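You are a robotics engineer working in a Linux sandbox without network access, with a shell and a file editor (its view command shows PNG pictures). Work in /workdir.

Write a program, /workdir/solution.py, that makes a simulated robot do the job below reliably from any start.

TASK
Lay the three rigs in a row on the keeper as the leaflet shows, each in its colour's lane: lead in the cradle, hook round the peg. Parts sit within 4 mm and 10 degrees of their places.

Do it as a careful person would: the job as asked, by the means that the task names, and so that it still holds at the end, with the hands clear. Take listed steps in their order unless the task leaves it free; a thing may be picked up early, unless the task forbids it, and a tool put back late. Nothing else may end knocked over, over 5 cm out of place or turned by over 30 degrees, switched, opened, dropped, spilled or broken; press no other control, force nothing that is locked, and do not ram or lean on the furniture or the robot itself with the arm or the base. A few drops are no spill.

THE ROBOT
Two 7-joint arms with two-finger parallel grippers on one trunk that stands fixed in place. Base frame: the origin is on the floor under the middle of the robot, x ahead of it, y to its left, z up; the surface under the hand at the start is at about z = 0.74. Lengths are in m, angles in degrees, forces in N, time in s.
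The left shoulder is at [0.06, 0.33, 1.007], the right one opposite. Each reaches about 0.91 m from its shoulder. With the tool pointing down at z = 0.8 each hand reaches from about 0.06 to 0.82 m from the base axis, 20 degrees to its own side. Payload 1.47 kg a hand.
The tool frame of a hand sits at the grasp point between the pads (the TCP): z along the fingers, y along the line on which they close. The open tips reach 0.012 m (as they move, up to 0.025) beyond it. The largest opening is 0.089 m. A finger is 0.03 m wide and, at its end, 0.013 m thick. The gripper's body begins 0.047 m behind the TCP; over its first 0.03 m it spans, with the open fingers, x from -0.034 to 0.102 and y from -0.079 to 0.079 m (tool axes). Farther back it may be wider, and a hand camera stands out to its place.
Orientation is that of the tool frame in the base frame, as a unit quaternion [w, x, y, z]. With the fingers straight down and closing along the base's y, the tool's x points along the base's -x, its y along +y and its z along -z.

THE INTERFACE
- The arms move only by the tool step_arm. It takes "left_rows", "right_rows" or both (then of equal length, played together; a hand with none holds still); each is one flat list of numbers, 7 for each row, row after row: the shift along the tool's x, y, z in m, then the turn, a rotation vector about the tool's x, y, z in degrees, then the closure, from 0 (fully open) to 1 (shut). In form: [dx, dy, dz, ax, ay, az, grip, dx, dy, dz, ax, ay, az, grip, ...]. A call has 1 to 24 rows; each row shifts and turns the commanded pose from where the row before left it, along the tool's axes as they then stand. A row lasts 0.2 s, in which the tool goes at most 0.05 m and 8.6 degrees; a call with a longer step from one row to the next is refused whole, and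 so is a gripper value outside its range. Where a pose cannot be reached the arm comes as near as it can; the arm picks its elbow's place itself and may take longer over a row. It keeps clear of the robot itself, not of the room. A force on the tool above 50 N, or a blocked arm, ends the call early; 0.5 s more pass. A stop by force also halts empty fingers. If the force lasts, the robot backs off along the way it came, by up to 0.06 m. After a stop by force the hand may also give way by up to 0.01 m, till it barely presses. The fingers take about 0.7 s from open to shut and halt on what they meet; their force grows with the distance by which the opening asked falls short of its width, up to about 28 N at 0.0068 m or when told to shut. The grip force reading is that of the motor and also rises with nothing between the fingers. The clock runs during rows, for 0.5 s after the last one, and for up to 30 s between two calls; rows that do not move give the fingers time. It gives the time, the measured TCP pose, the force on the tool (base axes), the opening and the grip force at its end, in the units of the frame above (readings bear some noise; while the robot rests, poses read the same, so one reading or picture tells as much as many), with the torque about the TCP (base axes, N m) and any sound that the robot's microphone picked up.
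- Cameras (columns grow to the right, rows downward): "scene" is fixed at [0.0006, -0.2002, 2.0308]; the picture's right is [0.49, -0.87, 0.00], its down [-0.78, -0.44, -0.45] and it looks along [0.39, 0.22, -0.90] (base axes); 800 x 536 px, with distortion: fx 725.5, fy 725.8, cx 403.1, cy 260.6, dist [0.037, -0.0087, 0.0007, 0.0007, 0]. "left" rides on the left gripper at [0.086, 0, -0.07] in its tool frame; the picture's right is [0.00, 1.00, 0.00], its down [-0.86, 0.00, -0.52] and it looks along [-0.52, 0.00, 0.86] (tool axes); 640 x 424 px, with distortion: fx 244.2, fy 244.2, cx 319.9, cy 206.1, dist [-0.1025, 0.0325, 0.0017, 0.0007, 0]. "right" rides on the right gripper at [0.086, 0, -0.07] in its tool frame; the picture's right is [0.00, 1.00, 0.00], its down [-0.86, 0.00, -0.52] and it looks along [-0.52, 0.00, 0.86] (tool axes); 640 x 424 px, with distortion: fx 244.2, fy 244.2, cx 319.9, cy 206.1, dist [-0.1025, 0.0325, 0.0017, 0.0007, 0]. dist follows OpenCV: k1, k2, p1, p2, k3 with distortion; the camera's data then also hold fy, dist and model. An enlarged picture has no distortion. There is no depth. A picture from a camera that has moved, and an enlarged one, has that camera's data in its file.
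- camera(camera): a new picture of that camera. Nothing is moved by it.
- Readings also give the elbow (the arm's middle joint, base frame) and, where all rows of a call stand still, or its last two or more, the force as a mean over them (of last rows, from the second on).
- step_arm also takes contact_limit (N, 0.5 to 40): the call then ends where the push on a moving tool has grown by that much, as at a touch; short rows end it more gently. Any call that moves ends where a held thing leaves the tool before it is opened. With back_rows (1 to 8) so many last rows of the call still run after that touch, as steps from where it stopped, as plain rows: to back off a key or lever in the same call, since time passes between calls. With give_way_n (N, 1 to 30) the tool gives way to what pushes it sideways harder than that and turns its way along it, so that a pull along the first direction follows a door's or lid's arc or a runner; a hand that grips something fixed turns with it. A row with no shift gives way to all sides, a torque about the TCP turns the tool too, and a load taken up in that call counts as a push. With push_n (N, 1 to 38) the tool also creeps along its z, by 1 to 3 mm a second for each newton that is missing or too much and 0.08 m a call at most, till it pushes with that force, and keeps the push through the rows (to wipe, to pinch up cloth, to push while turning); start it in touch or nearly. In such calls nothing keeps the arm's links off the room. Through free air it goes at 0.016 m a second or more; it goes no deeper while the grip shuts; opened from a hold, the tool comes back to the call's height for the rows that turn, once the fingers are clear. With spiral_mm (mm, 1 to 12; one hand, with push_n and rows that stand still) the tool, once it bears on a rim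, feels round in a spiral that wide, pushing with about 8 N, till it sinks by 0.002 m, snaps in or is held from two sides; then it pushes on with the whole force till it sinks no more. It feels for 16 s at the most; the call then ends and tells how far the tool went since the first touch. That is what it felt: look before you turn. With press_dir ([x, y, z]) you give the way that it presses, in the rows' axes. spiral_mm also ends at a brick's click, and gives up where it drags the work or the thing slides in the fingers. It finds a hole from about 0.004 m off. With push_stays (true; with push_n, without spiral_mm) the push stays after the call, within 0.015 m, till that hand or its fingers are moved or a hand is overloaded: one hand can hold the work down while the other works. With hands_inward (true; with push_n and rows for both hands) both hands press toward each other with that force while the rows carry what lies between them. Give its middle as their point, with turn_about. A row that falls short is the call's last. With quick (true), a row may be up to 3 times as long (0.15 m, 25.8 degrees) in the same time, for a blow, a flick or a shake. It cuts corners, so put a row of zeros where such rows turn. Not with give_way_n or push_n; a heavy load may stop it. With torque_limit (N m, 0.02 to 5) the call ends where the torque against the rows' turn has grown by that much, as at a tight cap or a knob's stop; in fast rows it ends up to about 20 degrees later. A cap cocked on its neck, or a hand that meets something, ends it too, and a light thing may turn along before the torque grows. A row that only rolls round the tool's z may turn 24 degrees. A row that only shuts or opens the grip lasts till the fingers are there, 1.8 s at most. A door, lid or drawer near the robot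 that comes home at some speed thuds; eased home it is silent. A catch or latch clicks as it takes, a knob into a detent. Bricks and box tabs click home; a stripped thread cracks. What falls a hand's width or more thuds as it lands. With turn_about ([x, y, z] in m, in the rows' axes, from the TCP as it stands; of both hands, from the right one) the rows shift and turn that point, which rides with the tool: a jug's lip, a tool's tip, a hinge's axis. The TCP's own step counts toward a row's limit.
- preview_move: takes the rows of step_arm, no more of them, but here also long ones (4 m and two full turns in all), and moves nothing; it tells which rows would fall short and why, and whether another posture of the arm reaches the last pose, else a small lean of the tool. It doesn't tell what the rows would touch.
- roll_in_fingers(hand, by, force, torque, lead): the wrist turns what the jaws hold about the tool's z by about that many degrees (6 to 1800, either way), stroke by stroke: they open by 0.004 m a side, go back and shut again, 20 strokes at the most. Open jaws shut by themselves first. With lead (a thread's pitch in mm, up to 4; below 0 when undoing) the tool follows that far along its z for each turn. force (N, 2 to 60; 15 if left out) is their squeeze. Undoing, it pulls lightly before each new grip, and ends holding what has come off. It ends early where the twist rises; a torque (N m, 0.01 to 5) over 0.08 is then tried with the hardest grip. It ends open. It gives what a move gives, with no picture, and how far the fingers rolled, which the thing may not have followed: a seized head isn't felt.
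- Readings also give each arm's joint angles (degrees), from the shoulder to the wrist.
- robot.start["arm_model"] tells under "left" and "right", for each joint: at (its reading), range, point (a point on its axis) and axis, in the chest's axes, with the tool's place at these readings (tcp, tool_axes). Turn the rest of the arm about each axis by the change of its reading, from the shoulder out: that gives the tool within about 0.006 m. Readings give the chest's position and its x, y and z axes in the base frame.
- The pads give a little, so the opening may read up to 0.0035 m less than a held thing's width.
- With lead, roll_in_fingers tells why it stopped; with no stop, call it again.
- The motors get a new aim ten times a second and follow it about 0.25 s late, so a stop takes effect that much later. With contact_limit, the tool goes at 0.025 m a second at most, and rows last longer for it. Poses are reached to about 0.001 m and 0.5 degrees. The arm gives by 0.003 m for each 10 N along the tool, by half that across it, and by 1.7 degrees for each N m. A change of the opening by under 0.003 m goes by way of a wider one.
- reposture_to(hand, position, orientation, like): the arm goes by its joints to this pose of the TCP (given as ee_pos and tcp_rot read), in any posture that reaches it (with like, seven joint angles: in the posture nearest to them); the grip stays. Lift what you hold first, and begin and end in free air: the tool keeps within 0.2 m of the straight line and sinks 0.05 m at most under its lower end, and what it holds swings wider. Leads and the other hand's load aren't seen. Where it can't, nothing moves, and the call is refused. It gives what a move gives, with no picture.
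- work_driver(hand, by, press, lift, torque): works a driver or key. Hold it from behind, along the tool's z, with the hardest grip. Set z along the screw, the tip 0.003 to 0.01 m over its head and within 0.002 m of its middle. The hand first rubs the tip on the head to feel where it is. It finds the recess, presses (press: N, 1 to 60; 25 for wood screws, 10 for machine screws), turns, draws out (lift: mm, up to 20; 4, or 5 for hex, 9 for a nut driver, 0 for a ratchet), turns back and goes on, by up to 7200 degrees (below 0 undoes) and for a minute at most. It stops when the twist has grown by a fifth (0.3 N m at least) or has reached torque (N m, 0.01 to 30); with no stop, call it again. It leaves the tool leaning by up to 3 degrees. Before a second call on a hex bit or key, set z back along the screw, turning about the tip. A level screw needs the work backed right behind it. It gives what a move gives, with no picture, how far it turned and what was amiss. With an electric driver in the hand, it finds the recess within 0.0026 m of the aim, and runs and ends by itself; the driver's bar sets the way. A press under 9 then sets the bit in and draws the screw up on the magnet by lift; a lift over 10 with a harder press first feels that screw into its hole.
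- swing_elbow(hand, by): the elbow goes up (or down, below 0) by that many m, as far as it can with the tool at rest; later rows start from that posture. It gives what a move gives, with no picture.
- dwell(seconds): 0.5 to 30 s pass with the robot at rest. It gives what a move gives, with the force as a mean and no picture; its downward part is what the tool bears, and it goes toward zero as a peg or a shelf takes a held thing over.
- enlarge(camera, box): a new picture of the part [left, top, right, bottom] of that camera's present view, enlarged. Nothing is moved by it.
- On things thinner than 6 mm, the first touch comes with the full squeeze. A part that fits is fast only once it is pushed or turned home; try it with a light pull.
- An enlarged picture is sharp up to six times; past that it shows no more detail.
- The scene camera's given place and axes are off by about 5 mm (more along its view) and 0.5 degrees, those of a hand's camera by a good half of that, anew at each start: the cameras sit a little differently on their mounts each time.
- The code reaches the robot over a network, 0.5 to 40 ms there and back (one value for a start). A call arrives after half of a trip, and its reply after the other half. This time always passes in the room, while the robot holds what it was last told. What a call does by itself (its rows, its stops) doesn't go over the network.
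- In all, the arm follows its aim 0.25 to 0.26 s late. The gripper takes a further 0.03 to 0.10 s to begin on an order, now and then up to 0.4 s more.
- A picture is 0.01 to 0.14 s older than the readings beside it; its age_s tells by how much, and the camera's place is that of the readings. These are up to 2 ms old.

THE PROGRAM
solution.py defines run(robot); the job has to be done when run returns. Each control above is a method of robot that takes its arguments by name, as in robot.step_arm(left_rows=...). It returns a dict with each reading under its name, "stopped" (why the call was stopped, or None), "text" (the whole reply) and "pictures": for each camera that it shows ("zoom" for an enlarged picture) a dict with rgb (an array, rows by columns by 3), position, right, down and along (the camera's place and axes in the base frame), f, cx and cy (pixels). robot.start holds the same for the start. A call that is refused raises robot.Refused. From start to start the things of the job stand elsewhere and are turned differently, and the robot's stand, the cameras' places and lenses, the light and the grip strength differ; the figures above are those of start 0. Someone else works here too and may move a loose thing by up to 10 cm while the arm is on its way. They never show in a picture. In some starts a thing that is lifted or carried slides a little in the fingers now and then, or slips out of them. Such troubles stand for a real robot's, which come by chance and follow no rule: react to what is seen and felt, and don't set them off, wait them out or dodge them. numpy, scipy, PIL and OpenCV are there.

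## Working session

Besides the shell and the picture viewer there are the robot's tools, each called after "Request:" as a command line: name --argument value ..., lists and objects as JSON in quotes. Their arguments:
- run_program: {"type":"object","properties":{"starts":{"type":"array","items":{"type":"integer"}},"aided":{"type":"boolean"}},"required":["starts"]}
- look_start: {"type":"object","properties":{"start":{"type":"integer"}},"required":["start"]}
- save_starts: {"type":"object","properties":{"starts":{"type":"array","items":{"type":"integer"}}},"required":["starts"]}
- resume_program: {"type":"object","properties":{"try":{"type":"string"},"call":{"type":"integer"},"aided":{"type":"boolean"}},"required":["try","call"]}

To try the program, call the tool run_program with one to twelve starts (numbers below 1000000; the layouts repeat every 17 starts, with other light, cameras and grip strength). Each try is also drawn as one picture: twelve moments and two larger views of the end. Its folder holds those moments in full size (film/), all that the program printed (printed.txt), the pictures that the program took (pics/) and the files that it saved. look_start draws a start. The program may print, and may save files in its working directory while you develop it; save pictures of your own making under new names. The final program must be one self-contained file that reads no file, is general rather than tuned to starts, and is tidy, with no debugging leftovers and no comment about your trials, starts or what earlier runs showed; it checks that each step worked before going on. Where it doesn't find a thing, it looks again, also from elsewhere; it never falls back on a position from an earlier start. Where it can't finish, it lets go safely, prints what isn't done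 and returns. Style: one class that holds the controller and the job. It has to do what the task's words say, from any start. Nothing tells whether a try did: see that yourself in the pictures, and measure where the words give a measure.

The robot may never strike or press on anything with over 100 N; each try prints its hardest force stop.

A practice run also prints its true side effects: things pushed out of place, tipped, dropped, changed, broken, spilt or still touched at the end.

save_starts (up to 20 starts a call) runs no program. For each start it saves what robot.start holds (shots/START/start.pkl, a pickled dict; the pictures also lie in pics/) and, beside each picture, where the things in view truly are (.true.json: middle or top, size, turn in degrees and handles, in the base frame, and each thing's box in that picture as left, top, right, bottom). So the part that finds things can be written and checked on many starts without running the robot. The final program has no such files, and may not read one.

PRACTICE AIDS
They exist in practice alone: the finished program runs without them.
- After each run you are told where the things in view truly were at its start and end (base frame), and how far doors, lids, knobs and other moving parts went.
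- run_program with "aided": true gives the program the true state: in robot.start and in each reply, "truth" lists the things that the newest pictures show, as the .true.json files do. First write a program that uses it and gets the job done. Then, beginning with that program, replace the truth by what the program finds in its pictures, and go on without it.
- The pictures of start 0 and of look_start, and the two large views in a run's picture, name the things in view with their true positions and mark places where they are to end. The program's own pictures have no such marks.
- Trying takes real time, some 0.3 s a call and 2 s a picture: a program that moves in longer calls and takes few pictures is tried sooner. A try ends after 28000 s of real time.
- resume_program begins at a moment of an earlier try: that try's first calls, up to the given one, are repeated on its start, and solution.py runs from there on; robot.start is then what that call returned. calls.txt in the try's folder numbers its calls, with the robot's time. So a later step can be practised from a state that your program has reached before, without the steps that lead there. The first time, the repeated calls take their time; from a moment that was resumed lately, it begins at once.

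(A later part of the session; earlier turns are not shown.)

```bash
cd /workdir; sed -n 1,400p dev/p2_job.py
```

```text
# ---------------------------------------------------------------- the robot and the job

FLIP = np.diag([1.0, -1.0, -1.0])       # between a hand's frame and its tool frame
TIP = 0.025                             # finger tips beyond the TCP
WRIST = np.array([0, 0, TIP + 0.247])   # in the hand's frame
CAMERA = np.array([0.086, 0, TIP + 0.07])  # in the hand's frame
FULL_OPENING = 0.089
ROW_TIME, MAX_ROWS = 0.2, 24
UP = np.array([0, 0, 1.0, 0, 0, 0])
SIDE = {"left": -1, "right": 1}
REST = {"left": np.array([0.30, 0.52, 1.055, 0, 0, 0]), "right": np.array([0.42, -0.25, 1.05, 60, 0, 0])}
STRETCH = (0.172, 0.638)                # least and most from shoulder to wrist
ELBOW_HOUSING = 0.10                    # from the elbow joint, along its axis
CAMERA_REACH = 0.115                    # from the hand's axis
WALL_GAP = 0.21                         # from the keeper's middle, past the cradles
LEAFLET_GAP = 0.27                      # from the keeper's middle, past the blue lane
EDGE_GAP = 0.14                         # from the keeper's middle, as near to the table's edge as is safe

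OTHER = {"hook": "lead", "lead": "hook"}
DIAMETER = {"hook": 0.014, "lead": 0.018}
RADIUS = {"hook": 0.007, "lead": 0.008}                 # height of a lying part's axis
WIDTH = {"hook": (0.010, 0.017), "lead": (0.013, 0.022)}  # openings that mean it is held
EYE = {"hook": np.array([-0.020, 0, 0]), "lead": np.array([0.025, 0, 0])}
HANG = {"hook": 0.252, "lead": 0.273}   # how far the rest of the rig hangs below the held part's eye
TOPPLE = {"hook": [(0.213, 0.14)], "lead": [(0.05, 0.255), (0.12, 0.19)]}  # run and height of that eye
SEAT = {"hook": np.array([0, 0.104, 0.007, 90, 0, 0]), "lead": np.array([0, -0.119, 0.008, 90, 0, 0])}
POST_TOP = {"hook": 0.010, "lead": 0.012}
BEND = np.array([0.032, -0.012, 0])     # middle of the hook's bend
TETHER = 0.195                          # greatest distance between the eyes that leaves the braid slack
TABLE = -0.012                          # in the keeper's frame
LANDING = {"lead": np.array([0.16, -0.095, TABLE]), "hook": np.array([0.16, 0.07, TABLE])}
STAGE = {"lead": {colour: np.array([0.15, -0.06, TABLE + 0.008, 90, 0, 0]) for colour in LANES},
         "hook": {"red": np.array([0.026, 0.03, 0.007, 80, 0, 0]),
                  "yellow": np.array([0.028, 0.03, 0.007, 80, 0, 0]),
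                  "blue": np.array([0.14, 0.07, TABLE + 0.007, 80, 0, 0])}}
MOST_TOPPLES = 4                        # for one lead, to bring its eye upright
MOST_NUDGES = 3                         # for a part that does not lie true in its place
MOST_STEPS = 30                         # for one rig


class RigJob:
    """Controls the arms and does the job."""

    def __init__(self, robot):
        self.robot = robot
        self.state = robot.start
        self.model = robot.start["arm_model"]
        self.chest = np.array(robot.start["chest position"])
        self.closure = {hand: 0.0 for hand in SIDE}
        self.mount = {}
        self.keeper = None
        self.wall = self.shoulder("right")[1] - 0.16
        self.leaflet = np.inf
        self.views = []
        self.misses = self.nudges = 0
        self.topples = dict.fromkeys(LANES, 0)
        self.at = {colour: {} for colour in LANES}
        self.seated = {colour: set() for colour in LANES}

    # ------------------------------------------------------------ arm geometry

    def pose(self, hand):
        w, x, y, z = self.state[hand + "_tcp_rot"]
        rotation = Rotation.from_quat([x, y, z, w]).as_matrix() @ FLIP
        tips = np.array(self.state[hand + "_ee_pos"]) - TIP * rotation[:, 2]
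        return pose_of(tips, rotation)

    def shoulder(self, hand):
        return self.chest + self.model[hand]["point"][0]

    def wrist(self, hand, pose):
        """The wrist's place as seen from the shoulder."""
        return place(pose, WRIST) - self.shoulder(hand)

    def heading(self, hand, pose):
        x, y, _ = self.wrist(hand, pose)
        return np.degrees(np.arctan2(y, x))

    def stretch(self, hand, pose):
        x, y, z = self.wrist(hand, pose)
        return np.hypot(np.hypot(x, y) - 0.076, z)

    def unwound(self, hand, pose, limit=166):
        """The pose with its yaw counted, and kept, within the range of the last joint."""
        heading = self.heading(hand, pose)
        return np.r_[pose[:3], heading + np.clip(wrap(pose[3] - heading), -limit, limit), pose[4:]]

    def leaned(self, hand, pose):
        """The pose with the hand leaning out or in as far as the reach needs, and that lean."""
        heading = np.radians(self.heading(hand, pose))
        axis = np.array([np.sin(heading), -np.cos(heading), 0]) * np.sign(self.stretch(hand, pose) - STRETCH[0])
        for lean in range(0, 41):
            result = pose_of(pose[:3], Rotation.from_rotvec(lean * axis, degrees=True).as_matrix() @ axes(pose))
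            if STRETCH[0] <= self.stretch(hand, result) <= STRETCH[1]:
                break
        return result, lean

    def posture(self, hand, pose, swivel):
        """Joint angles for a pose with the third joint at swivel, and the elbow housing's place."""
        model = self.model[hand]
        points, joint_axes = np.array(model["point"]) + self.chest, unit(np.array(model["axis"]))
        tool = self.chest + model["tcp"] + np.r_[np.zeros((1, 3)), 0.1 * np.array(model["tool_axes"])]
        goal = place(pose, [0, 0, TIP] + np.r_[np.zeros((1, 3)), 0.1 * FLIP])

        def moved(marks, free, joints):
            change = np.insert(free, 2, swivel) - model["at"]
            turns = Rotation.from_rotvec(joint_axes * change[:, None], degrees=True).as_matrix()
            for joint in reversed(range(joints)):
                marks = points[joint] + (marks - points[joint]) @ turns[joint].T
            return marks

        heading = self.heading(hand, pose)
        guess = [SIDE[hand] * heading - swivel, 10, 110, 0, 60, SIDE[hand] * wrap(heading - pose[3])]
        free = least_squares(lambda free: (moved(tool, free, 7) - goal).ravel(), guess, x_scale=50, max_nfev=40).x
        return np.insert(free, 2, swivel), moved(points[3] - ELBOW_HOUSING * joint_axes[3], free, 3)

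    def swivel(self, hand):
        return self.state[hand + "_joint angles"][2]

    def crowding(self, hand, poses, swivel):
        """How far the elbow comes into a wide margin before the wall, at these poses."""
        if hand == "left":
            return 0.0
        return max(0.0, self.wall + 0.11 - min(self.posture(hand, pose, swivel)[1][1] for pose in poses))

    def swivel_for(self, hand, poses):
        """The third joint's angle that keeps the elbow off the wall at these poses."""
        return min((0, 15, -15), key=lambda swivel: self.crowding(hand, poses, swivel) + 3e-4 * abs(swivel))

    def must_swivel(self, hand, poses):
        now = self.crowding(hand, poses, self.swivel(hand))
        return abs(self.swivel(hand)) > 45 or (
            now > 0.04 and now > self.crowding(hand, poses, self.swivel_for(hand, poses)) + 0.01)

    def camera_is_clear(self, pose):
        """Whether the camera of a low hand at this pose stays off the wall and the leaflet."""
        x, y, _ = place(np.r_[pose[:4], 0, 0], [CAMERA_REACH, 0, 0])
        return y > self.wall + 0.015 and x < max(self.leaflet, pose[0] + 0.04)

    # ------------------------------------------------------------ motion

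    def travel(self, hand, target, swivel):
        """Go through free air by the joints, which also sets the elbow's lean."""
        target = self.unwound(hand, self.leaned(hand, target)[0])
        joints, _ = self.posture(hand, target, swivel)
        x, y, z, w = Rotation.from_matrix(axes(target) @ FLIP).as_quat().tolist()
        try:
            self.state = self.robot.reposture_to(hand=hand, position=place(target, [0, 0, TIP]).tolist(),
                                                 orientation=[w, x, y, z], like=joints.tolist())
        except self.robot.Refused:
            return self.glide(hand, target)
        return not self.state["stopped"]

    def mind_elbow(self, hand, target):
        """Lean the elbow away from the wall, with the hand at rest, if the way to this pose needs it."""
        poses = [self.pose(hand), target]
        for _ in range(2):
            if self.must_swivel(hand, poses):
                now = self.swivel(hand)
                self.travel(hand, poses[0], np.clip(self.swivel_for(hand, poses), now - 32, now + 32))

    def turn_to(self, hand, yaw):
        """Turn the hand on the spot by its last joint alone."""
        pose = self.pose(hand)
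        if abs(wrap(yaw - pose[3])) > 35:
            self.travel(hand, np.r_[pose[:3], yaw, pose[4:]], self.swivel(hand))

    def glide(self, hand, target, speed=0.2, ease=2, pivot=(0, 0, 0), **options):
        """Move the hand's pivot point in a straight line; speed builds up twice over ease rows.

        Returns False if the move was stopped.
        """
        start, end = self.unwound(hand, self.pose(hand), 180), self.unwound(hand, target)
        start, end = (np.r_[place(pose, pivot), pose[3:]] for pose in (start, end))
        change = end - start
        steps = max(1, np.linalg.norm(change[:3]) / (speed * ROW_TIME), np.linalg.norm(change[3:]) / 7.5)
        legs = int(np.ceil(steps / (MAX_ROWS - 2 * ease + 1)))
        profile = np.ones(int(np.ceil(steps / legs)))
        profile = np.convolve(np.convolve(profile, np.ones(ease)), np.ones(ease))
        for leg in range(legs):
            path = start + change * (leg + np.cumsum(profile)[:, None] / profile.sum()) / legs
            path[:, :3] -= axes(path) @ pivot
            if not self.follow(hand, path, **options):
                return False
        return True

    def follow(self, hand, path, **options):
        rows, last = [], self.pose(hand)
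        for pose in path:
            tool = axes(last) @ FLIP
            shift = (place(pose, [0, 0, TIP]) - place(last, [0, 0, TIP])) @ tool
            turn = Rotation.from_matrix(tool.T @ axes(pose) @ FLIP).as_rotvec(degrees=True)
            rows += [*shift.tolist(), *turn.tolist(), self.closure[hand]]
            last = pose
        self.state = self.robot.step_arm(**{hand + "_rows": rows}, **options)
        return not self.state["stopped"]

    def wait(self, hand, rows=2):
        self.state = self.robot.step_arm(**{hand + "_rows": [0, 0, 0, 0, 0, 0, self.closure[hand]] * rows})

    def set_opening(self, hand, opening):
        self.closure[hand] = float(np.clip(1 - opening / FULL_OPENING, 0, 1))
        self.wait(hand, 1)

    def rise(self, hand, height, **options):
        target = self.pose(hand) + height * UP
        return self.glide(hand, self.leaned(hand, target)[0], **options)

    def approach(self, hand, target):
        """Go to a pose above the work without passing low over anything on the way."""
        too_near = self.wall + 0.087 - min(target[1], place(target, WRIST)[1])
        target = self.leaned(hand, target + [0, max(too_near, 0), 0, 0, 0, 0])[0]
        start, end = self.unwound(hand, self.pose(hand), 180), self.unwound(hand, target)
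        ahead = [target, target - 0.05 * UP]
        if (np.linalg.norm(end[:2] - start[:2]) < 0.12 and abs(end[3] - start[3]) < 35
                and not self.must_swivel(hand, ahead)):
            if start[2] < end[2] - 0.02:
                self.rise(hand, end[2] - start[2])
            return self.glide(hand, target)
        clear = PART_LEVEL + 0.13
        if start[2] < clear - 0.01:
            self.rise(hand, clear - start[2])
        if not self.travel(hand, np.r_[target[:2], max(target[2], clear), target[3:]], self.swivel_for(hand, ahead)):
            return False
        return target[2] >= clear or self.glide(hand, target)

    def lower(self, hand, target, speed=0.012):
        """Go gently to a pose, or until a touch; returns how far above it the hand stays."""
        self.glide(hand, target, speed=speed, ease=1, contact_limit=2.5)
        return self.pose(hand)[2] - target[2]

    def holds(self, hand, kind):
        narrowest, widest = WIDTH[kind]
        return self.closure[hand] == 1 and narrowest < self.state[hand + "_width"] < widest

    def use(self, hand):
        """Make room for this hand, and see that its camera is calibrated."""
        other = "left" if hand == "right" else "right"
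        if np.linalg.norm(self.pose(other)[:3] - REST[other][:3]) > 0.02:
            self.approach(other, REST[other])
        if hand not in self.mount:
            self.calibrate(hand)

    # ------------------------------------------------------------ looking

    def look(self, hand, point, half):
        """An enlarged view that reaches about half metres round a point."""
        self.wait(hand)
        lens = self.robot.start["pictures"][hand]
        rows, columns = lens["rgb"].shape[:2]
        x, y, z = local(self.pose(hand), point) - CAMERA
        ahead = max(-0.515 * x - 0.857 * z, 0.02)
        flat = np.array([-y, 0.515 * z - 0.857 * x]) / ahead
        flat *= 1 + lens["dist"][0] * min(flat @ flat, 1.5)
        size = np.clip(lens["f"] * half / ahead, rows / 12, rows / 2) * np.array([columns / rows, 1])
        middle = np.clip(flat * lens["f"] + [lens["cx"], lens["cy"]], size, [columns, rows] - size)
        box = np.r_[middle - size, middle + size].round().astype(int).tolist()
        picture = self.robot.enlarge(camera=hand, box=box)["pictures"]["zoom"]
        view = make_view(picture, self.mount.get(hand, np.zeros(6)))
        if self.keeper is not None:
            ignore_keeper(view, self.keeper)
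        return view

    def look_down(self, hand, point, half, offset, yaw=90, pitch=-15):
        """A view of a point from a camera at this offset from it."""
        pose = np.array([0, 0, 0, yaw, pitch, 0], float)
        pose[:3] = point + offset - place(pose, CAMERA)
        self.closure[hand] = 0.0
        self.approach(hand, pose)
        return self.look(hand, point, half)

    def find_keeper(self):
        """Search for the keeper, and measure it along with the right camera's mount."""
        for x, y in ((0.45, -0.28), (0.45, -0.10), (0.35, -0.28), (0.55, -0.20), (0.45, 0.10)):
            keeper = spot_keeper(self.look_down("right", np.array([x, y, KEEPER_TOP]), 0.24, (0, 0.11, 0.44)))
            if keeper is not None:
                if self.keeper is None:
                    self.wall, self.leaflet = keeper[1] - WALL_GAP, keeper[0] + LEAFLET_GAP
                self.keeper = keeper
                return self.calibrate("right")
        raise RuntimeError("the keeper was not found")

    def calibrate(self, hand):
        """Find the error of a hand camera's mount, and the keeper's exact pose, from the stripes."""
        stations = {"right": (((0, 0.03, 0.34), 90, -26), ((0, 0.11, 0.21), 90, -3), ((0.05, 0, 0.30), 0, -21),
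                              ((0, -0.11, 0.21), -90, -3), ((0, -0.02, 0.27), -90, -26)),
                    "left": (((-0.08, 0.22, 0.30), 110, 3), ((-0.04, 0.24, 0.36), 70, 0))}[hand]
        views = []
        for _ in range(2):
            views += [self.look_down(hand, self.keeper[:3], 0.10, *station) for station in stations]
            free = ("mount", "keeper") if hand == "right" else ("mount",)
            mount, keeper, misfit = fit_keeper(views, np.zeros(6), self.keeper, free)
            if misfit < 0.0008:
                self.mount[hand], self.keeper = mount, keeper
                return
        raise RuntimeError("the keeper's stripes could not be measured")

    def follow_keeper(self):
        """Take up the keeper's new place if it has been moved; False if it is not in view."""
        view = self.look("right", self.keeper[:3], 0.19)
        for start in (self.keeper, spot_keeper(view)):
            if start is not None:
                _, keeper, misfit = fit_keeper([view], self.mount["right"], np.r_[start[:2], self.keeper[2],
                                                                                 start[3:]], ("keeper",))
                if misfit < 0.0006:
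                    moved = relative(self.keeper, keeper)
                    if np.linalg.norm(moved[:2]) + 0.0025 * abs(moved[3]) > 0.003:
                        self.keeper = keeper
                    return True
        return False

    def survey(self, colour):
        """Search for the parts of a rig whose place is not known, first round the one that is."""
        self.use("right")
        self.views = []
        spots = place(self.keeper, [[x, y, 0] for y in (0.41, 0.10, 0.55, 0.26, -0.04) for x in (-0.06, 0.06)])
        for known in self.at[colour].values():
            spots = spots[np.argsort(np.linalg.norm(spots - known[:3], axis=1))[:6]]
        for spot in spots:
            self.views.append(self.look_down("right", spot, 0.25, (0, 0.02, 0.46)))
            found = match_parts(self.views, colour, self.at[colour])
            if len(found) == 2:
                break
        self.at[colour] = found
        # On its own stripe a hook shows only by its wire.
        for y in (0.055, 0, -0.055):
            if "hook" not in found and "lead" in self.seated[colour]:
                found["hook"] = compose(self.keeper, np.array([LANES[colour], y, RADIUS["hook"], 90, 0, 0]))
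                self.examine("right", colour, "hook")

    def grip_yaw(self, pose):
        """The hand's yaw for a part: with the camera at its front, if there is room for it."""
        return pose[3] if self.camera_is_clear(pose) else pose[3] + 180

    def examine(self, hand, colour, kind):
        """Measure a lying part from close by and stay above it; None if it is not there."""
        pose = self.at[colour].pop(kind)
        for _ in range(2):
            yaw, views = self.grip_yaw(pose), []
            for aside in (0.045 if np.sin(np.radians(yaw)) > 0 else -0.045, 0):
                self.approach(hand, compose(np.r_[pose[:3], yaw, 0, 0], np.array([-0.025, aside, 0.06, 0, 0, 0])))
                views.append(self.look(hand, place(pose, BEND / 3 * (kind == "hook")), 0.065))
            fit, sure = measure_part(views, colour, kind, pose)
            if sure:
                self.at[colour][kind] = fit.pose
                return fit.pose
            if fit is None or fit.wire < 0.4:
                break
            pose = np.r_[fit.pose[:2], pose[2], fit.pose[3:]]
        return None

    def in_hand(self, hand, colour, kind, held):
        """Where the held part now sits in the hand's frame."""
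        pose = compose(self.pose(hand), held)
        view = self.look(hand, place(pose, BEND / 2 * (kind == "hook")), 0.036)
        for loose in (1, 3):
            fit = fit_part([view], colour, kind, pose, np.array([0.003, 0.003, 0.001, 5, 5, 8]) * loose)
            if fit.misfit < 0.0008 and fit.wire > 0.45:
                return relative(self.pose(hand), fit.pose)
            pose = fit.pose
        return held

    # ------------------------------------------------------------ handling

    def feel(self, hand):
        """Press a little on what a finger stands on; returns the level direction away from it."""
        pose = self.pose(hand)
        self.follow(hand, [pose - 0.0025 * UP])
        self.wait(hand, 3)
        force, torque = (np.array(self.state[hand + key]) @ axes(pose) for key in ("_contact_force", "_ft_torque"))
        self.follow(hand, [pose])
        return unit(axes(pose) @ [torque[1] + TIP * force[0], TIP * force[1] - torque[0], 0] * [1, 1, 0])

    def pick(self, hand, colour, kind, pose, bite):
        """Pinch a part with the tips bite below its axis, or as deep as they get.

        Returns the part's pose in the hand, or None, and the way out from what kept a finger up, or None.
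        A part that cannot be pinched for that is drawn out that way.
        """
        yaw = self.grip_yaw(pose)
        along = np.sign(np.cos(np.radians(yaw - pose[3])))
        roll = 7 if kind == "hook" else np.clip(pose[5], -10, 10)
        grip = np.r_[pose[:3], yaw, along * np.clip(pose[4], -12, 12) / 2, along * roll]
        grip = compose(self.leaned(hand, grip)[0], -bite * UP)
        self.closure[hand] = 1 - (DIAMETER[kind] + (0.009, 0.015)[self.misses % 2]) / FULL_OPENING
        self.turn_to(hand, yaw)
        reached, way_out = -np.inf, None
        if self.glide(hand, compose(grip, 0.02 * UP), speed=0.12):
            reached = bite - self.lower(hand, grip)
            way_out = self.feel(hand) if reached < bite / 2 else None
        if reached > -0.004:
            if reached < bite - 0.001:
                self.follow(hand, [self.pose(hand) + 0.0006 * UP])
            self.set_opening(hand, 0)
            self.wait(hand)
        if self.holds(hand, kind):
            self.misses = 0
            held = relative(self.pose(hand), pose)
```

```bash
cd /workdir; sed -n '401,$p' dev/p2_job.py; cat dev/p3_debug.py
```

```text
            return np.r_[held[0], 0, held[2], 0 if along > 0 else 180, held[4:]], way_out
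        self.release(hand, kind)
        if way_out is None:
            self.misses += 1
        else:
            stroke = 0.03 * way_out
            stroke[0] = max(stroke[0], min(self.keeper[0] - EDGE_GAP - pose[0], 0))
            self.rub(hand, kind, pose, stroke, yaw)
            self.at[colour][kind] = pose + np.r_[0.7 * stroke, 0, 0, 0]
        return None, None

    def release(self, hand, kind):
        if self.closure[hand] == 1:
            self.set_opening(hand, max(DIAMETER[kind], self.state[hand + "_width"]) + 0.007)
        self.wait(hand, 1)
        self.glide(hand, compose(self.pose(hand), 0.045 * UP), speed=0.08)
        self.closure[hand] = 0.0

    def shift(self, hand, colour, kind, held, spot):
        """Move the held part a little way, and lay it at a level pose."""
        self.glide(hand, np.r_[self.pose(hand)[:2], spot[2] + 0.04, self.pose(hand)[3:]], speed=0.05)
        self.turn_to(hand, spot[3] - held[3])
        self.glide(hand, np.r_[spot[:2], spot[2] + 0.04, self.pose(hand)[3:]], speed=0.1)
        self.put_down(hand, colour, kind, held, spot)

    def rub(self, hand, kind, pose, stroke, yaw):
        """Bear on a lying part's top with the shut finger tips, and draw them along by a stroke."""
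        start = self.leaned(hand, np.r_[pose[:3] - stroke / 4 + [0, 0, RADIUS[kind]], yaw, 0, 0])[0]
        self.closure[hand] = 1.0
        self.turn_to(hand, yaw)
        if self.glide(hand, start + 0.016 * UP, speed=0.06) and self.lower(hand, start - 0.004 * UP) < 0.010:
            shares = np.linspace(0, 1, 8 + int(np.linalg.norm(stroke) / 0.005))
            self.follow(hand, self.pose(hand) + np.outer(shares, np.r_[stroke, 0, 0, 0]), push_n=3.5)
        self.rise(hand, 0.045, speed=0.08)
        self.closure[hand] = 0.0

    def roll_over(self, hand, pose):
        """Roll a hook's bead under the finger tips toward its proper side; returns its new pose."""
        turn = min((RESTING_ROLL - pose[5]) % 360, 125)
        stroke = -2 * RADIUS["hook"] * np.radians(turn + 10) * axes(np.r_[pose[:4], 0, 0])[:, 1]
        yaw = min(pose[3] + 90, pose[3] - 90, key=lambda yaw: abs(wrap(yaw - self.heading(hand, pose)))
                  + 180 * (not self.camera_is_clear(np.r_[pose[:3], yaw, 0, 0])))
        self.rub(hand, "hook", np.r_[place(pose, [-0.002, 0, 0]), pose[3:]], stroke, yaw)
        return np.r_[pose[:3] + stroke / 2, pose[3], 0, pose[5] + turn]

    def put_down(self, hand, colour, kind, held, spot):
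        """Lay the held part at a level pose; a hook is tilted toward its resting roll."""
        resting = 0.0
        if kind == "hook":
            resting = 180 - RESTING_ROLL if abs(wrap(held[5] - RESTING_ROLL)) > 105 else RESTING_ROLL
        along = np.cos(np.radians(held[3]))
        tilt = along * np.array([np.clip(-held[4], -15, 15), np.clip(wrap(resting - held[5]), -30, 30)])
        target = np.r_[spot[:3], spot[3] - held[3], tilt]
        target = compose(self.leaned(hand, target)[0], np.r_[-held[:3], 0, 0, 0])
        fingers = place(target, [[x, y, 0] for x in (-0.015, 0.015) for y in (-0.026, 0.026)])
        part = place(compose(target, held), np.vstack([BODY[kind]] + [WIRE] * (kind == "hook")))
        target[2] += spot[2] - RADIUS[kind] - min(fingers[:, 2].min(), part[:, 2].min())
        self.glide(hand, target + 0.02 * UP, speed=0.1)
        if self.holds(hand, kind):
            self.lower(hand, target - 0.012 * UP)
            self.rise(hand, 0.001)
        self.at[colour].pop(kind, None)
        if self.holds(hand, kind):
            self.at[colour][kind] = compose(self.pose(hand), held)
        self.release(hand, kind)

    def move_eye(self, hand, kind, held, yaw, legs, **options):
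        """Move the held part's eye along legs of point, speed and ease; False if it is lost or stopped."""
        eye = place(held, EYE[kind])
        for point, speed, ease in legs:
            target = compose(self.leaned(hand, np.r_[point, yaw, 0, 0])[0], np.r_[-eye, 0, 0, 0])
            self.mind_elbow(hand, target)
            if not (self.holds(hand, kind) and self.glide(hand, target, speed, ease, eye, **options)):
                return False
        return self.holds(hand, kind)

    def hoist(self, hand, colour, kind, held, yaw, goal):
        """Lift a rig by the held part till the other one hangs free, and carry it to above a point.

        Moves with the rig hanging are eased over one period of its swing, so that it does not swing.
        """
        start = place(compose(self.pose(hand), held), EYE[kind])
        below = self.at[colour].get(OTHER[kind], start)[:3].copy()
        out = below[:2] - self.shoulder(hand)[:2]
        below[:2] -= unit(out) * max(np.linalg.norm(out) - 0.64, 0)
        self.at[colour], self.seated[colour] = {}, set()
        if not self.move_eye(hand, kind, held, self.pose(hand)[3],
                             [(start + [0, 0, 0.04], 0.05, 2), (below + [0, 0, 0.17], 0.12, 2)]):
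            return False
        turned = compose(np.r_[below + [0, 0, 0.17], yaw, 0, 0], np.r_[-place(held, EYE[kind]), 0, 0, 0])
        high = KEEPER_TOP + HANG[kind] + 0.05
        route = [(np.r_[below[:2], high], 0.05, 5)]
        if below[1] > goal[1] + 0.2:
            route += [(np.r_[goal[0], goal[1] + 0.15, high], 0.2, 5)]
        return (self.travel(hand, turned, self.swivel_for(hand, [turned]))
                and self.move_eye(hand, kind, held, yaw, route + [(np.r_[goal[:2], high], 0.2, 5)]))

    def land(self, hand, colour, kind, held, landing, way):
        """Lay the hanging part down on a point so that it falls the given way."""
        route = [(landing - 0.008 * way + [0, 0, HANG[kind] + 0.008], 0.06, 5)]
        route += [(landing + run * way + [0, 0, height], 0.06, 2) for run, height in TOPPLE[kind]]
        if not self.move_eye(hand, kind, held, self.pose(hand)[3], route):
            return False
        heading = np.degrees(np.arctan2(way[1], way[0])) + 180 * (kind == "lead")
        self.at[colour][OTHER[kind]] = np.r_[landing + 0.032 * way + [0, 0, 0.008], heading, 0, 0]
        return True

    def abandon(self, hand, kind):
        """Set down whatever the hand still holds, right below it."""
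        if self.holds(hand, kind):
            pose = self.pose(hand)
            self.glide(hand, np.r_[pose[:2], min(pose[2], PART_LEVEL + 0.04), pose[3:]], speed=0.08)
            self.lower(hand, np.r_[pose[:2], PART_LEVEL - 0.015, pose[3:]], speed=0.02)
        self.release(hand, kind)

    # ------------------------------------------------------------ the job

    def seat_of(self, colour, kind):
        return compose(self.keeper, SEAT[kind] + [LANES[colour], 0, 0, 0, 0, 0])

    def stage_of(self, colour, kind):
        """Where a part waits within the braid's reach of its place."""
        return compose(self.keeper, STAGE[kind][colour])

    def hand_for(self, pose):
        """The right hand if it reaches, else the one that has to lean less."""
        leans = {hand: self.leaned(hand, np.r_[pose[:3], 0, 0, 0])[1] for hand in ("right", "left")}
        return "right" if leans["right"] <= 4 else min(leans, key=leans.get)

    def free_layout(self, hand, kind):
        """The clearest place that both hands reach for laying a rig out straight."""
        clutter = clutter_map(self.views[:2], self.keeper)
        best, least = None, np.inf
        for x in np.arange(-0.08, 0.081, 0.02):
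            for y in np.arange(0.23, 0.55, 0.02):
                for way in COMPASS[::4]:
                    ends = np.array([[x, y], [x, y] - 0.19 * way])
                    spot, landing = place(self.keeper, np.c_[ends, [-0.003, -0.003]])
                    far = max(np.linalg.norm((point - self.shoulder(each))[:2]) for point in (spot, landing)
                              for each in {hand, "right"})
                    if abs(ends[1, 0]) > 0.10 or ends[1, 1] < 0.21:
                        continue
                    cost = clutter(ends) + 20 * max(far - 0.64, 0)
                    if cost < least:
                        best, least = (landing, spot), cost
        landing, spot = best
        x, y, _ = (landing - spot) * np.sign(EYE[kind][0])
        return landing, unit(spot - landing), np.r_[spot + [0, 0, RADIUS[kind]], np.degrees(np.arctan2(y, x)), 0, 0]

    def layout(self, hand, colour, kind, hanging):
        """Where a carried rig is laid: the hanging part's landing, the way it falls and the held part's pose.

        A lead keeps its spin as it hangs, so it lies with its eye upright if it falls along the plane
        in which that eye stood when it was lifted.
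        """
        if hand == "left":
            return self.free_layout(hand, kind)
        heading = -90
        if kind == "hook":
            heading = np.clip(105 + wrap(2 * (hanging[3] + hanging[5] - self.keeper[3] - 105)) / 2, 70, 150)
        way = axes(np.array([0, 0, 0, self.keeper[3] + heading, 0, 0]))[:, 0]
        return place(self.keeper, LANDING[OTHER[kind]]) - 0.03 * way, way, self.stage_of(colour, kind)

    def fetch(self, colour, kind):
        """Bring a rig by one part to the keeper, or with the left hand to within the right one's reach."""
        hand = self.hand_for(self.at[colour][kind])
        self.use(hand)
        pose = self.examine(hand, colour, kind)
        held, way_out = (None, None) if pose is None else self.pick(hand, colour, kind, pose, 0.004)
        if held is None:
            return False
        if way_out is not None:
            # Held by its top only, it is moved away from what kept a finger up.
            self.seated[colour] = set()
            spot = pose[:3] + 0.024 * way_out
            if spot[0] < self.keeper[0] - EDGE_GAP:
                spot = pose[:3] + [0.06, 0, 0.009]
            self.shift(hand, colour, kind, held, np.r_[spot, pose[3], 0, 0])
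            return False
        hanging = self.at[colour].get(OTHER[kind], pose)
        landing, way, spot = self.layout(hand, colour, kind, hanging)
        yaw = self.keeper[3] + 90 if hand == "right" else spot[3] - held[3]
        carried = self.hoist(hand, colour, kind, held, yaw, landing)
        if carried and hand == "right":
            self.follow_keeper()
            landing, way, spot = self.layout(hand, colour, kind, hanging)
        eye = place(spot, EYE[kind])
        if not (carried and self.land(hand, colour, kind, held, landing, way)
                and self.move_eye(hand, kind, held, yaw, [(eye + [0.02, 0, 0.08], 0.08, 2)])):
            self.abandon(hand, kind)
            return False
        self.turn_to(hand, spot[3] - held[3])
        self.put_down(hand, colour, kind, held, spot)
        return kind in self.at[colour]

    def seat_lead(self, colour):
        """Take the lead of a rig that lies by the keeper and lay it in its cradle.

        One that lies with its eye askew is put back, turned so that toppling it anew rights it.
        """
        self.use("right")
        pose = self.examine("right", colour, "lead")
        held, way_out = (None, None) if pose is None else self.pick("right", colour, "lead", pose, 0.003)
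        if held is None:
            return False
        self.rise("right", 0.04, speed=0.06)
        seat, spot, askew = self.seat_of(colour, "lead"), self.stage_of(colour, "lead"), 0
        tied = "hook" in self.seated[colour]
        ready = (way_out is None or tied) and held[3] == 0 and self.holds("right", "lead")
        if ready and not tied and self.topples[colour] < MOST_TOPPLES:
            pose = compose(self.pose("right"), self.in_hand("right", colour, "lead", held))
            askew = ring_roll(self.look("right", place(pose, RING.mean(0)), 0.01), pose)
        if ready and not askew:
            # Brought in from the front, the lead keeps the braid off the cradles.
            self.turn_to("right", seat[3])
            if self.move_eye("right", "lead", held, seat[3], [(place(seat, EYE["lead"] + [0.03, 0, 0.045]), 0.08, 2)]):
                return self.set_in(colour, "lead", held)
        spot[3] += 10 - askew
        self.shift("right", colour, "lead", held, spot)
        if askew and "lead" in self.at[colour]:
            self.at[colour]["lead"][5] = askew
            self.topples[colour] += 1
        return bool(askew)

    def seat_hook(self, colour):
        """Take the hook of a rig whose lead is seated and lay it round its peg."""
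        self.use("right")
        pose = self.examine("right", colour, "hook")
        if pose is None:
            return False
        spot, upright = self.stage_of(colour, "hook"), abs(wrap(pose[5] - RESTING_ROLL)) < 22
        if 120 < pose[5] % 360 < 325 and np.linalg.norm(pose[:3] - spot[:3]) < 0.035:
            self.at[colour]["hook"] = self.roll_over("right", pose)
            return False
        held, way_out = self.pick("right", colour, "hook", pose, 0.002)
        if held is None:
            return False
        # On an arc round the lead the braid is lifted off any post that it lies behind.
        seat = self.seat_of(colour, "hook")
        start = place(compose(self.pose("right"), held), EYE["hook"])
        arc = place(self.keeper, [[LANES[colour], y, z] for y, z in ((0.015, 0.14), (0.068, 0.095), (0.084, 0.04))])
        if upright and way_out is None and held[3] == 0 and self.move_eye(
                "right", "hook", held, self.pose("right")[3], [(start + [0, 0, 0.04], 0.06, 2), (arc[0], 0.12, 2)]):
            self.turn_to("right", seat[3])
            if self.move_eye("right", "hook", held, seat[3], [(point, 0.025, 1) for point in arc[1:]],
                             contact_limit=2.5):
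                return self.set_in(colour, "hook", held) and self.check(colour, "lead")
        self.shift("right", colour, "hook", held, spot)
        return False

    def set_in(self, colour, kind, held):
        """Set the part that the right hand holds near its place into it, and check the result."""
        seat = self.seat_of(colour, kind)

        def hand_pose():
            """With the tips on the posts; a hook's bend dips over the peg."""
            hand = np.r_[seat[:3], seat[3] - held[3], 0, 0]
            point, goal = np.zeros(3), seat[:3]
            if kind == "hook":
                hand[4:] = np.clip(6 - held[4], -5, 12), np.clip(2 - held[5], -8, 8)
                point, goal = BEND, place(seat, BEND)
            hand[:2] += (goal - place(compose(hand, held), point))[:2]
            hand[2] = self.keeper[2] + POST_TOP[kind]
            return hand

        self.at[colour].pop(kind, None)
        self.mind_elbow("right", hand_pose())
        self.glide("right", hand_pose() + 0.018 * UP, speed=0.06)
        if self.holds("right", kind):
            held = self.in_hand("right", colour, kind, held)
            self.glide("right", hand_pose() + 0.014 * UP, speed=0.05)
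            self.lower("right", hand_pose() - 0.001 * UP, speed=0.008)
        self.release("right", kind)
        self.nudges = 0
        return self.check(colour, kind)

    def nearly_seated(self, colour, kind):
        off = relative(self.seat_of(colour, kind), self.at[colour][kind])
        return (np.abs(off) < [0.03 if kind == "lead" else 0.012, 0.007, 0.012, 25, 30, 45]).all()

    def nudge(self, colour, kind):
        """Press home a part that has caught on the rim of its place."""
        self.use("right")
        pose, seat = self.at[colour][kind], self.seat_of(colour, kind)
        self.approach("right", np.r_[pose[:3], seat[3:]] + 0.05 * UP)
        self.rub("right", kind, pose, (seat[:3] - pose[:3]) * [1, 1, 0], seat[3])
        self.nudges += 1
        return self.check(colour, kind)

    def check(self, colour, kind):
        """Measure whether a part sits in its place."""
        self.seated[colour].discard(kind)
        self.at[colour].pop(kind, None)
        views = []
        for aside in (-0.03, 0.03):
            seat = self.seat_of(colour, kind)
            self.approach("right", compose(seat, np.array([0.03 if kind == "lead" else -0.03, aside, 0.06, 0, 0, 0])))
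            views.append(self.look("right", place(seat, BEND / 2 * (kind == "hook")), 0.045))
        fit, sure = measure_part(views, colour, kind, seat)
        if fit is not None:
            self.at[colour][kind] = fit.pose
        off = relative(seat, fit.pose) if sure else np.full(6, np.inf)
        # The dark gap between peg and wire makes a seated hook look rolled.
        if np.linalg.norm(off[:3]) < 0.0035 and np.linalg.norm(off[3:5]) < 8 and abs(off[5]) < (
                18 if kind == "hook" else 9):
            self.seated[colour].add(kind)
            self.nudges = 0
            return True
        if not self.follow_keeper():
            self.find_keeper()
        return not np.allclose(self.seat_of(colour, kind), seat, atol=1e-3) and self.check(colour, kind)

    def step(self, colour, failures):
        """Take the next step that a rig needs; returns whether it brought the rig further."""
        at, kind = self.at[colour], "hook" if "lead" in self.seated[colour] else "lead"
        caught = kind in at and self.nearly_seated(colour, kind)
        if caught and self.nudges < MOST_NUDGES:
            return self.nudge(colour, kind)
        if kind == "hook" and "hook" in at and failures < 8:
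            return self.seat_hook(colour)
        cradle = place(self.seat_of(colour, "lead"), EYE["lead"])
        if (len(at) == 2 and np.linalg.norm(place(at["hook"], EYE["hook"]) - cradle) < TETHER and not caught
                and ("hook" in self.seated[colour] or (abs(wrap(at["lead"][5])) < 45 and failures < 4))):
            return self.seat_lead(colour)
        handle = "hook" if failures % 9 < 6 else "lead"
        return self.fetch(colour, handle if handle in at else OTHER[handle])

    def lay(self, colour):
        """Work on a rig until its lead and then its hook are seated, or it is not to be found."""
        failures = 0
        for _ in range(MOST_STEPS):
            if len(self.seated[colour]) == 2 or (failures > 3 and not self.at[colour]):
                break
            if len(self.at[colour]) < 2:
                self.survey(colour)
            failures = 0 if self.at[colour] and self.step(colour, failures) else failures + 1

    def work(self):
        self.approach("left", REST["left"])
        self.find_keeper()
        for _ in range(3):
            for colour in LANES:
                self.lay(colour)
            if all([self.check(colour, kind) for colour in LANES for kind in ("lead", "hook")]):
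                break

    def run(self):
        try:
            self.work()
        except (RuntimeError, self.robot.Refused) as error:
            print(f"Stopped: {error}")
        for hand, kind in product(SIDE, BODY):
            if self.holds(hand, kind):
                self.abandon(hand, kind)
        for hand in SIDE:
            self.approach(hand, REST[hand])
        for colour in LANES:
            for kind in ("lead", "hook"):
                if kind not in self.seated[colour]:
                    print(f"Not done: the {colour} {kind} is not in its place.")


def run(robot):
    RigJob(robot).run()


# ================= development only =================
import functools, pickle, time as _time, traceback
np.set_printoptions(precision=4, suppress=True, linewidth=200)
CAP = 1300
_log = open("log.txt", "w"); _job = None; _depth = [0]; _truth = {}; _n = [0]
def _p(*a): print(f"{_job.state['clock']:6.1f}", " " * _depth[0], *a, file=_log, flush=True)
def _f(x):
    if isinstance(x, np.ndarray) and x.shape == (6,): return "[%.4f %.4f %.4f %.1f %.1f %.1f]" % tuple(x)
    if isinstance(x, SimpleNamespace) and hasattr(x, "misfit"): return f"{_f(x.pose)} m{x.misfit*1000:.2f} w{x.wire:.2f}" + (f" e{x.eye:.2f}" if hasattr(x, "eye") else "")
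    if isinstance(x, tuple): return " ".join(_f(y) for y in x)
    if isinstance(x, (str, float, int, bool, type(None))): return str(x)
    if isinstance(x, np.ndarray) and x.size in (2, 3): return str(x)
    return "."
def _tr(colour, kind):
    t = _truth.get(colour + (" beaded hook" if kind == "hook" else " lead weight"))
    if not t: return ""
    a = np.radians(t["yaw"]); c = np.array(t["centre"])
    if kind == "hook": c = c + 0.0122 * np.array([np.cos(a), np.sin(a), 0]) - 0.0092 * np.array([-np.sin(a), np.cos(a), 0]) * np.cos(np.radians(t["tilt"]))
    return f"TRUE {c.round(4)} {wrap(t['yaw'] + 180):.0f} t{t['tilt']}"
def _wrap(name):
    fn = getattr(RigJob, name)
    def w(self, *a, **k):
        _p(name, *[_f(x) for x in a]); _depth[0] += 1
        try: r = fn(self, *a, **k)
        finally: _depth[0] -= 1
        _p(" ->", _f(r) if name != "survey" else {k: _f(v) for k, v in self.at[a[0]].items()}); return r
    setattr(RigJob, name, w)
for _m in "feel calibrate survey examine in_hand pick put_down hoist land fetch seat_hook set_in check shift rub nudge roll_over seat_lead abandon follow_keeper".split():
    if hasattr(RigJob, _m): _wrap(_m)
_look = RigJob.look
def _look2(self, hand, point, half):
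    if self.state['clock'] > CAP: raise TimeoutError
    v = _look(self, hand, point, half); _n[0] += 1; v.n = _n[0]
    t = _rep[0].get("truth") or []; t = t["things"] if isinstance(t, dict) else t
    _truth.update({x["name"]: x for x in t})
    pickle.dump((_rep[0]["pictures"]["zoom"], self.mount.get(hand), self.keeper, t, self.pose(hand)), open(f"v{v.n:03d}.pkl", "wb"))
    return v
RigJob.look = _look2
_fit = fit_part
def fit_part(views, colour, kind, pose, *a):
    r = _fit(views, colour, kind, pose, *a)
    if depth(views[0], pose[:3]) < 0.3:
        _p("fit", [v.n for v in views], colour, kind, _f(r), _tr(colour, kind))
        for v in views:
            im = v.rgb[..., ::-1].copy()
            cv2.polylines(im, [cv2.convexHull(np.clip(project(v, place(r.pose, BODY[kind])), -5000, 5000).round().astype(np.int32))], True, (255, 0, 255), 1)
            for u in np.clip(project(v, place(r.pose, WIRE)), -5000, 5000) if kind == "hook" else []: cv2.circle(im, tuple(int(x) for x in u.round()), 2, (0, 255, 0), -1)
            cv2.imwrite(f"v{v.n:03d}.jpg", im)
    return r
_fk = fit_keeper
def fit_keeper(views, *a):
    r = _fk(views, *a); _p("keeper", views[-1].n, _f(r[1]), (r[0][:3] * 1000).round(1), np.degrees(r[0][3:]).round(2), f"{r[2]*1000:.2f}", _truth.get("rig keeper", {}).get("centre")); return r
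for _m in ("follow", "travel"):
    def _mk(fn, name):
        def w(self, hand, path, *a, **k):
            r = fn(self, hand, path, *a, **k); end = np.atleast_2d(path)[-1]; d = self.pose(hand) - end
            q = self.state[hand + "_joint angles"]
            if self.state["stopped"] or (name == "follow" and np.linalg.norm(d[:3]) > 0.003) or abs(q[2]) > 50 or (hand == "right" and self.crowding(hand, [self.pose(hand)], q[2]) > 0.062):
                _p(name, hand, str(self.state["stopped"]).split(": ")[-1][:22], _f(self.pose(hand)), "off", (d[:3] * 1000).round(1), "F", self.state[hand + "_contact_force"], "w", self.state[hand + "_width"], "J3", q[2], "cr %.3f" % self.crowding(hand, [self.pose(hand)], q[2]))
            return r
        return w
    setattr(RigJob, _m, _mk(getattr(RigJob, _m), _m))
_rep = [None]
class _Spy:
    def __init__(s, r): s._r = r
    def __getattr__(s, n): return getattr(s._r, n)
    def enlarge(s, **k): _rep[0] = s._r.enlarge(**k); return _rep[0]
def run(robot):
    global _job
    _job = RigJob(_Spy(robot))
    try: TEST(_job) if "TEST" in globals() else _job.run()
    except Exception: _p(traceback.format_exc()); print("EXCEPTION")
    print("t", _job.state["clock"], "pics", _n[0], {c: sorted(s) for c, s in _job.seated.items()})
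_rr = ring_roll
def ring_roll(view, pose):
    r = _rr(view, pose); _p("RING", view.n, r, _tr(_col[0], "lead")); return r
_col = [None]; _lay = RigJob.lay
def _lay2(self, colour): _col[0] = colour; return _lay(self, colour)
RigJob.lay = _lay2
_lo = RigJob.layout
def _lo2(self, hand, colour, kind, hanging):
    r = _lo(self, hand, colour, kind, hanging); _p("layout", hand, _f(hanging), "way %.0f" % np.degrees(np.arctan2(r[1][1], r[1][0])), r[0].round(3)); return r
RigJob.layout = _lo2
```

View /workdir/start0/pics/000_scene.png

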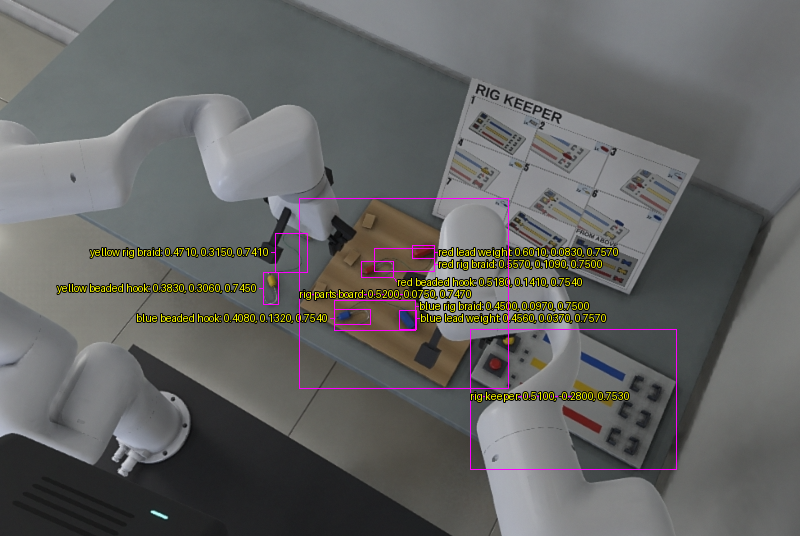

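```bash
cd /workdir; ls runs | tail -30; cat dev/t4.py | head -40; cat dev/v.py; cat dev/sm.py; cat dev/all.sh; cat dev/lg.sh; cat dev/ta.py; cat dev/ed.py
```

```text
011_start5
011_start6
011_start7
012_start14
012_start16
012_start4
012_start5
012_start6
012_start7
012_start8
012_start9
013_start16
013_start5
013_start7
013_start9
014_start7
014_start9
015_start5
015_start7
016_start5
016_start7
017_start16
017_start4
017_start5
017_start7
018_start1
019_start0
019_start1
019_start2
019_start3
import sys,pickle,time; sys.path.insert(0,'/workdir/dev')
from p1_vision import *
np.set_printoptions(precision=4,suppress=True,linewidth=170)
def lv(run,n):
    import glob
    p,m,k,t,h=pickle.load(open(glob.glob('/workdir/runs/'+run.replace('_','_start'))[0]+f'/v{n:03d}.pkl','rb'))
    v=make_view(p,np.zeros(6) if m is None else m); v.n=n; v.truth=t; v.hand=h; v.keeper=k
    if k is not None: ignore_keeper(v,k)
    return v
if __name__=='__main__':
    V=[lv('010_5',7),lv('010_5',8)]
    for c in LANES:
        t=time.process_time(); r=match_parts(V,c); print(r,time.process_time()-t)
    print(V[0].f, V[0].ridges.maps.shape)
import sys,os,pickle,cv2; sys.path.insert(0,'/workdir/dev')
from mont import mont
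import glob
ims=[]
for a in sys.argv[1:]:
    if '_' in a or '/' in a: d=a if '/' in a else glob.glob('/workdir/runs/'+a.replace('_','_start'))[0]; tag=a; continue
    f=f'{d}/v{int(a):03d}'
    im=cv2.imread(f+'.jpg') if os.path.exists(f+'.jpg') else pickle.load(open(f+'.pkl','rb'))[0]['rgb'][...,::-1].copy()
    cv2.putText(im,f'{tag} {a}',(6,24),0,0.8,(0,255,255),2); ims.append(im)
cols=2 if len(ims)<=4 else 3 if len(ims)<=6 else 4
w={2:640,3:520,4:440}[cols]
mont(ims,'/tmp/m.png',cols,(w,w*424//640),1.25)
# compact story of a run: python3 dev/sm.py 017 7 [from to]
import sys,re
L=open(f'/workdir/runs/{sys.argv[1]}_start{sys.argv[2]}/log.txt').read().split('\n')
a,b=(float(sys.argv[3]),float(sys.argv[4])) if len(sys.argv)>3 else (0,1e9)
out=[];stack=[];pic=''
for l in L:
    m=re.match(r' *([\d.]+) +(\S+) ?(.*)',l)
    if not m:
        if 'Error' in l: out.append(l.strip())
        continue
    t,w,r=float(m[1]),m[2],m[3]
    def o(s):
        if a<=t<=b: out.append(s)
    if w=='fit': pic=re.match(r'\[([^]]*)\]',r)[1].split(', ')[-1]; last=r; continue
    if w=='->':
        n,args=stack.pop()
        if n=='examine' and r=='None': o(f'EXAM-NONE(v{pic})')
        if n=='pick' and r.startswith('None'): o(f'MISS(v{pic})')
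        elif n=='pick' and not r.endswith(' None'): o(f'SIDE(v{pic})')
        if n=='check':
            tr=last.split('TRUE')[-1].split() if 'TRUE' in last else []
            o(('ok' if r=='True' else f'BAD(v{pic})')+(f'[{tr[-2]} {tr[-1]}]' if tr else ''))
        if n in('hoist','land','follow_keeper') and r=='False': o(n.upper()+'-FAIL')
        if n=='survey' and r.count('[')<2: o('ONLY('+','.join(re.findall("'(hook|lead)'",r))+')')
        continue
    if w in('follow','travel'):
        if 'left the' in r or 'held thing' in r: o('SLIP')
        elif 'None' not in r.split('[')[0] and 'the force on the tool' not in r: o('STOP:'+r.split('[')[0][6:].strip())
        elif 'None' in r.split('[')[0]:
            off=[abs(float(x)) for x in re.search(r'off \[([^]]*)\]',r)[1].split()]
            if max(off)>8: o(f'SHORT{max(off):.0f}')
        F=[abs(float(x)) for x in re.search(r'F \[([^]]*)\]',r)[1].split(',')]
        if max(F)>12: o(f'F{max(F):.0f}')
        continue
    if w=='RING': x=r.split(); o(f'ring{x[1]}'+(f'/{x[-1]}' if len(x)>2 else '')); continue
    if w=='layout': continue
    if w=='keeper': continue
    if w in 'feel calibrate survey examine in_hand pick put_down hoist land fetch seat_hook set_in check shift rub nudge roll_over seat_lead abandon follow_keeper'.split():
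        stack.append((w,r))
        if w in('fetch','seat_hook','seat_lead','survey','nudge'): x=r.split(); o(f'|{t:.0f} {w.replace("seat_","")}:{x[0][0]}'+(x[1][0] if len(x)>1 else ''))
        elif w in('shift','roll_over','abandon') or (w=='rub' and stack[-2][0]=='pick'): o(w)
        elif w=='calibrate': o('cal-'+r)
        elif w=='hoist' and r.startswith('left'): o('LEFT')
print(sys.argv[2]+':',' '.join(out),f'END {t:.0f}')
#!/bin/sh
for d in $(ls -d /workdir/runs/$1_start* | sed 's/.*_start//' | sort -n); do python3 /workdir/dev/sm.py $1 $d; done
#!/bin/sh
# usage: lg.sh run start from to
awk -v a=${3:-0} -v b=${4:-99999} '$1+0>=a && $1+0<=b' /workdir/runs/$1_start$2/log.txt | grep -v -E '^ *[0-9.]+ +(feel|examine|in_hand|put_down|survey|calibrate|follow_keeper|land|hoist) |-> (True|None)$|^ *[0-9.]+ +-> \[[^]]*\]$' | sed -E 's/ +/ /g; s/0\.([0-9]{3,4})/.\1/g; s/the force on the tool/touch/; s/follow right/fol/; s/^ *([0-9]+)\.[0-9] /\1 /; s/pick right (hook|lead) .*/pick \1/' | cut -c1-${W:-150}
from t4 import *
import glob,json
from mont import mont
ims=[]
for s in map(int,sys.argv[1:]):
    d=glob.glob(f'/workdir/runs/00[56]_start{s}')[0]; p=pickle.load(open(d+'/ovz.pkl','rb')); T=pickle.load(open(d+'/truth.pkl','rb'))
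    p=p[0] if isinstance(p,tuple) else p
    T=T if isinstance(T,dict) and 'rig keeper' in T else {x['name']:x for x in T}
    v=make_view(p,np.zeros(6)); im=v.rgb[...,::-1].copy(); o=[]
    for c,col in zip(LANES,((0,0,255),(0,255,255),(255,100,0))):
        t=T[c+' beaded hook']; a=np.radians(t['yaw']); h=np.array(t['centre'])+0.03*np.array([np.cos(a),np.sin(a),0])-0.0092*np.array([-np.sin(a),np.cos(a),0])*np.cos(np.radians(t['tilt']))
        t=T[c+' lead weight']; ends=np.array([h,t['centre']]); t0=time.process_time()
        im[braid_mask(v,ends)]=col; o.append((c,lying_on(v,c,ends)))
    print(s,[x for x in o if x[1]],round(time.process_time()-t0,1)); cv2.putText(im,str(s),(6,34),0,1.2,(0,255,255),2); ims.append(im)
mont(ims,'/tmp/m.png',3,(640,424),1.25)
import re
class Ed:
    def __init__(s,f='/workdir/dev/p2_job.py'): s.f=f; s.s=open(f).read()
    def sub(s,name,new):
        m=re.search(r'    def '+name+r'\(self.*?(?=\n    def |\n    # -----|\n\ndef )',s.s,re.S) or re.search(r'^def '+name+r'\(.*?(?=\n\n\n|\Z)',s.s,re.S|re.M)
        assert m,name
        s.s=s.s[:m.start()]+new.strip('\n')+('\n' if m.group().startswith('    ') else '')+s.s[m.end():]; s.save()
    def rep(s,a,b):
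        assert s.s.count(a)==1,(s.s.count(a),a); s.s=s.s.replace(a,b); s.save()
    def save(s): open(s.f,'w').write(s.s)
```

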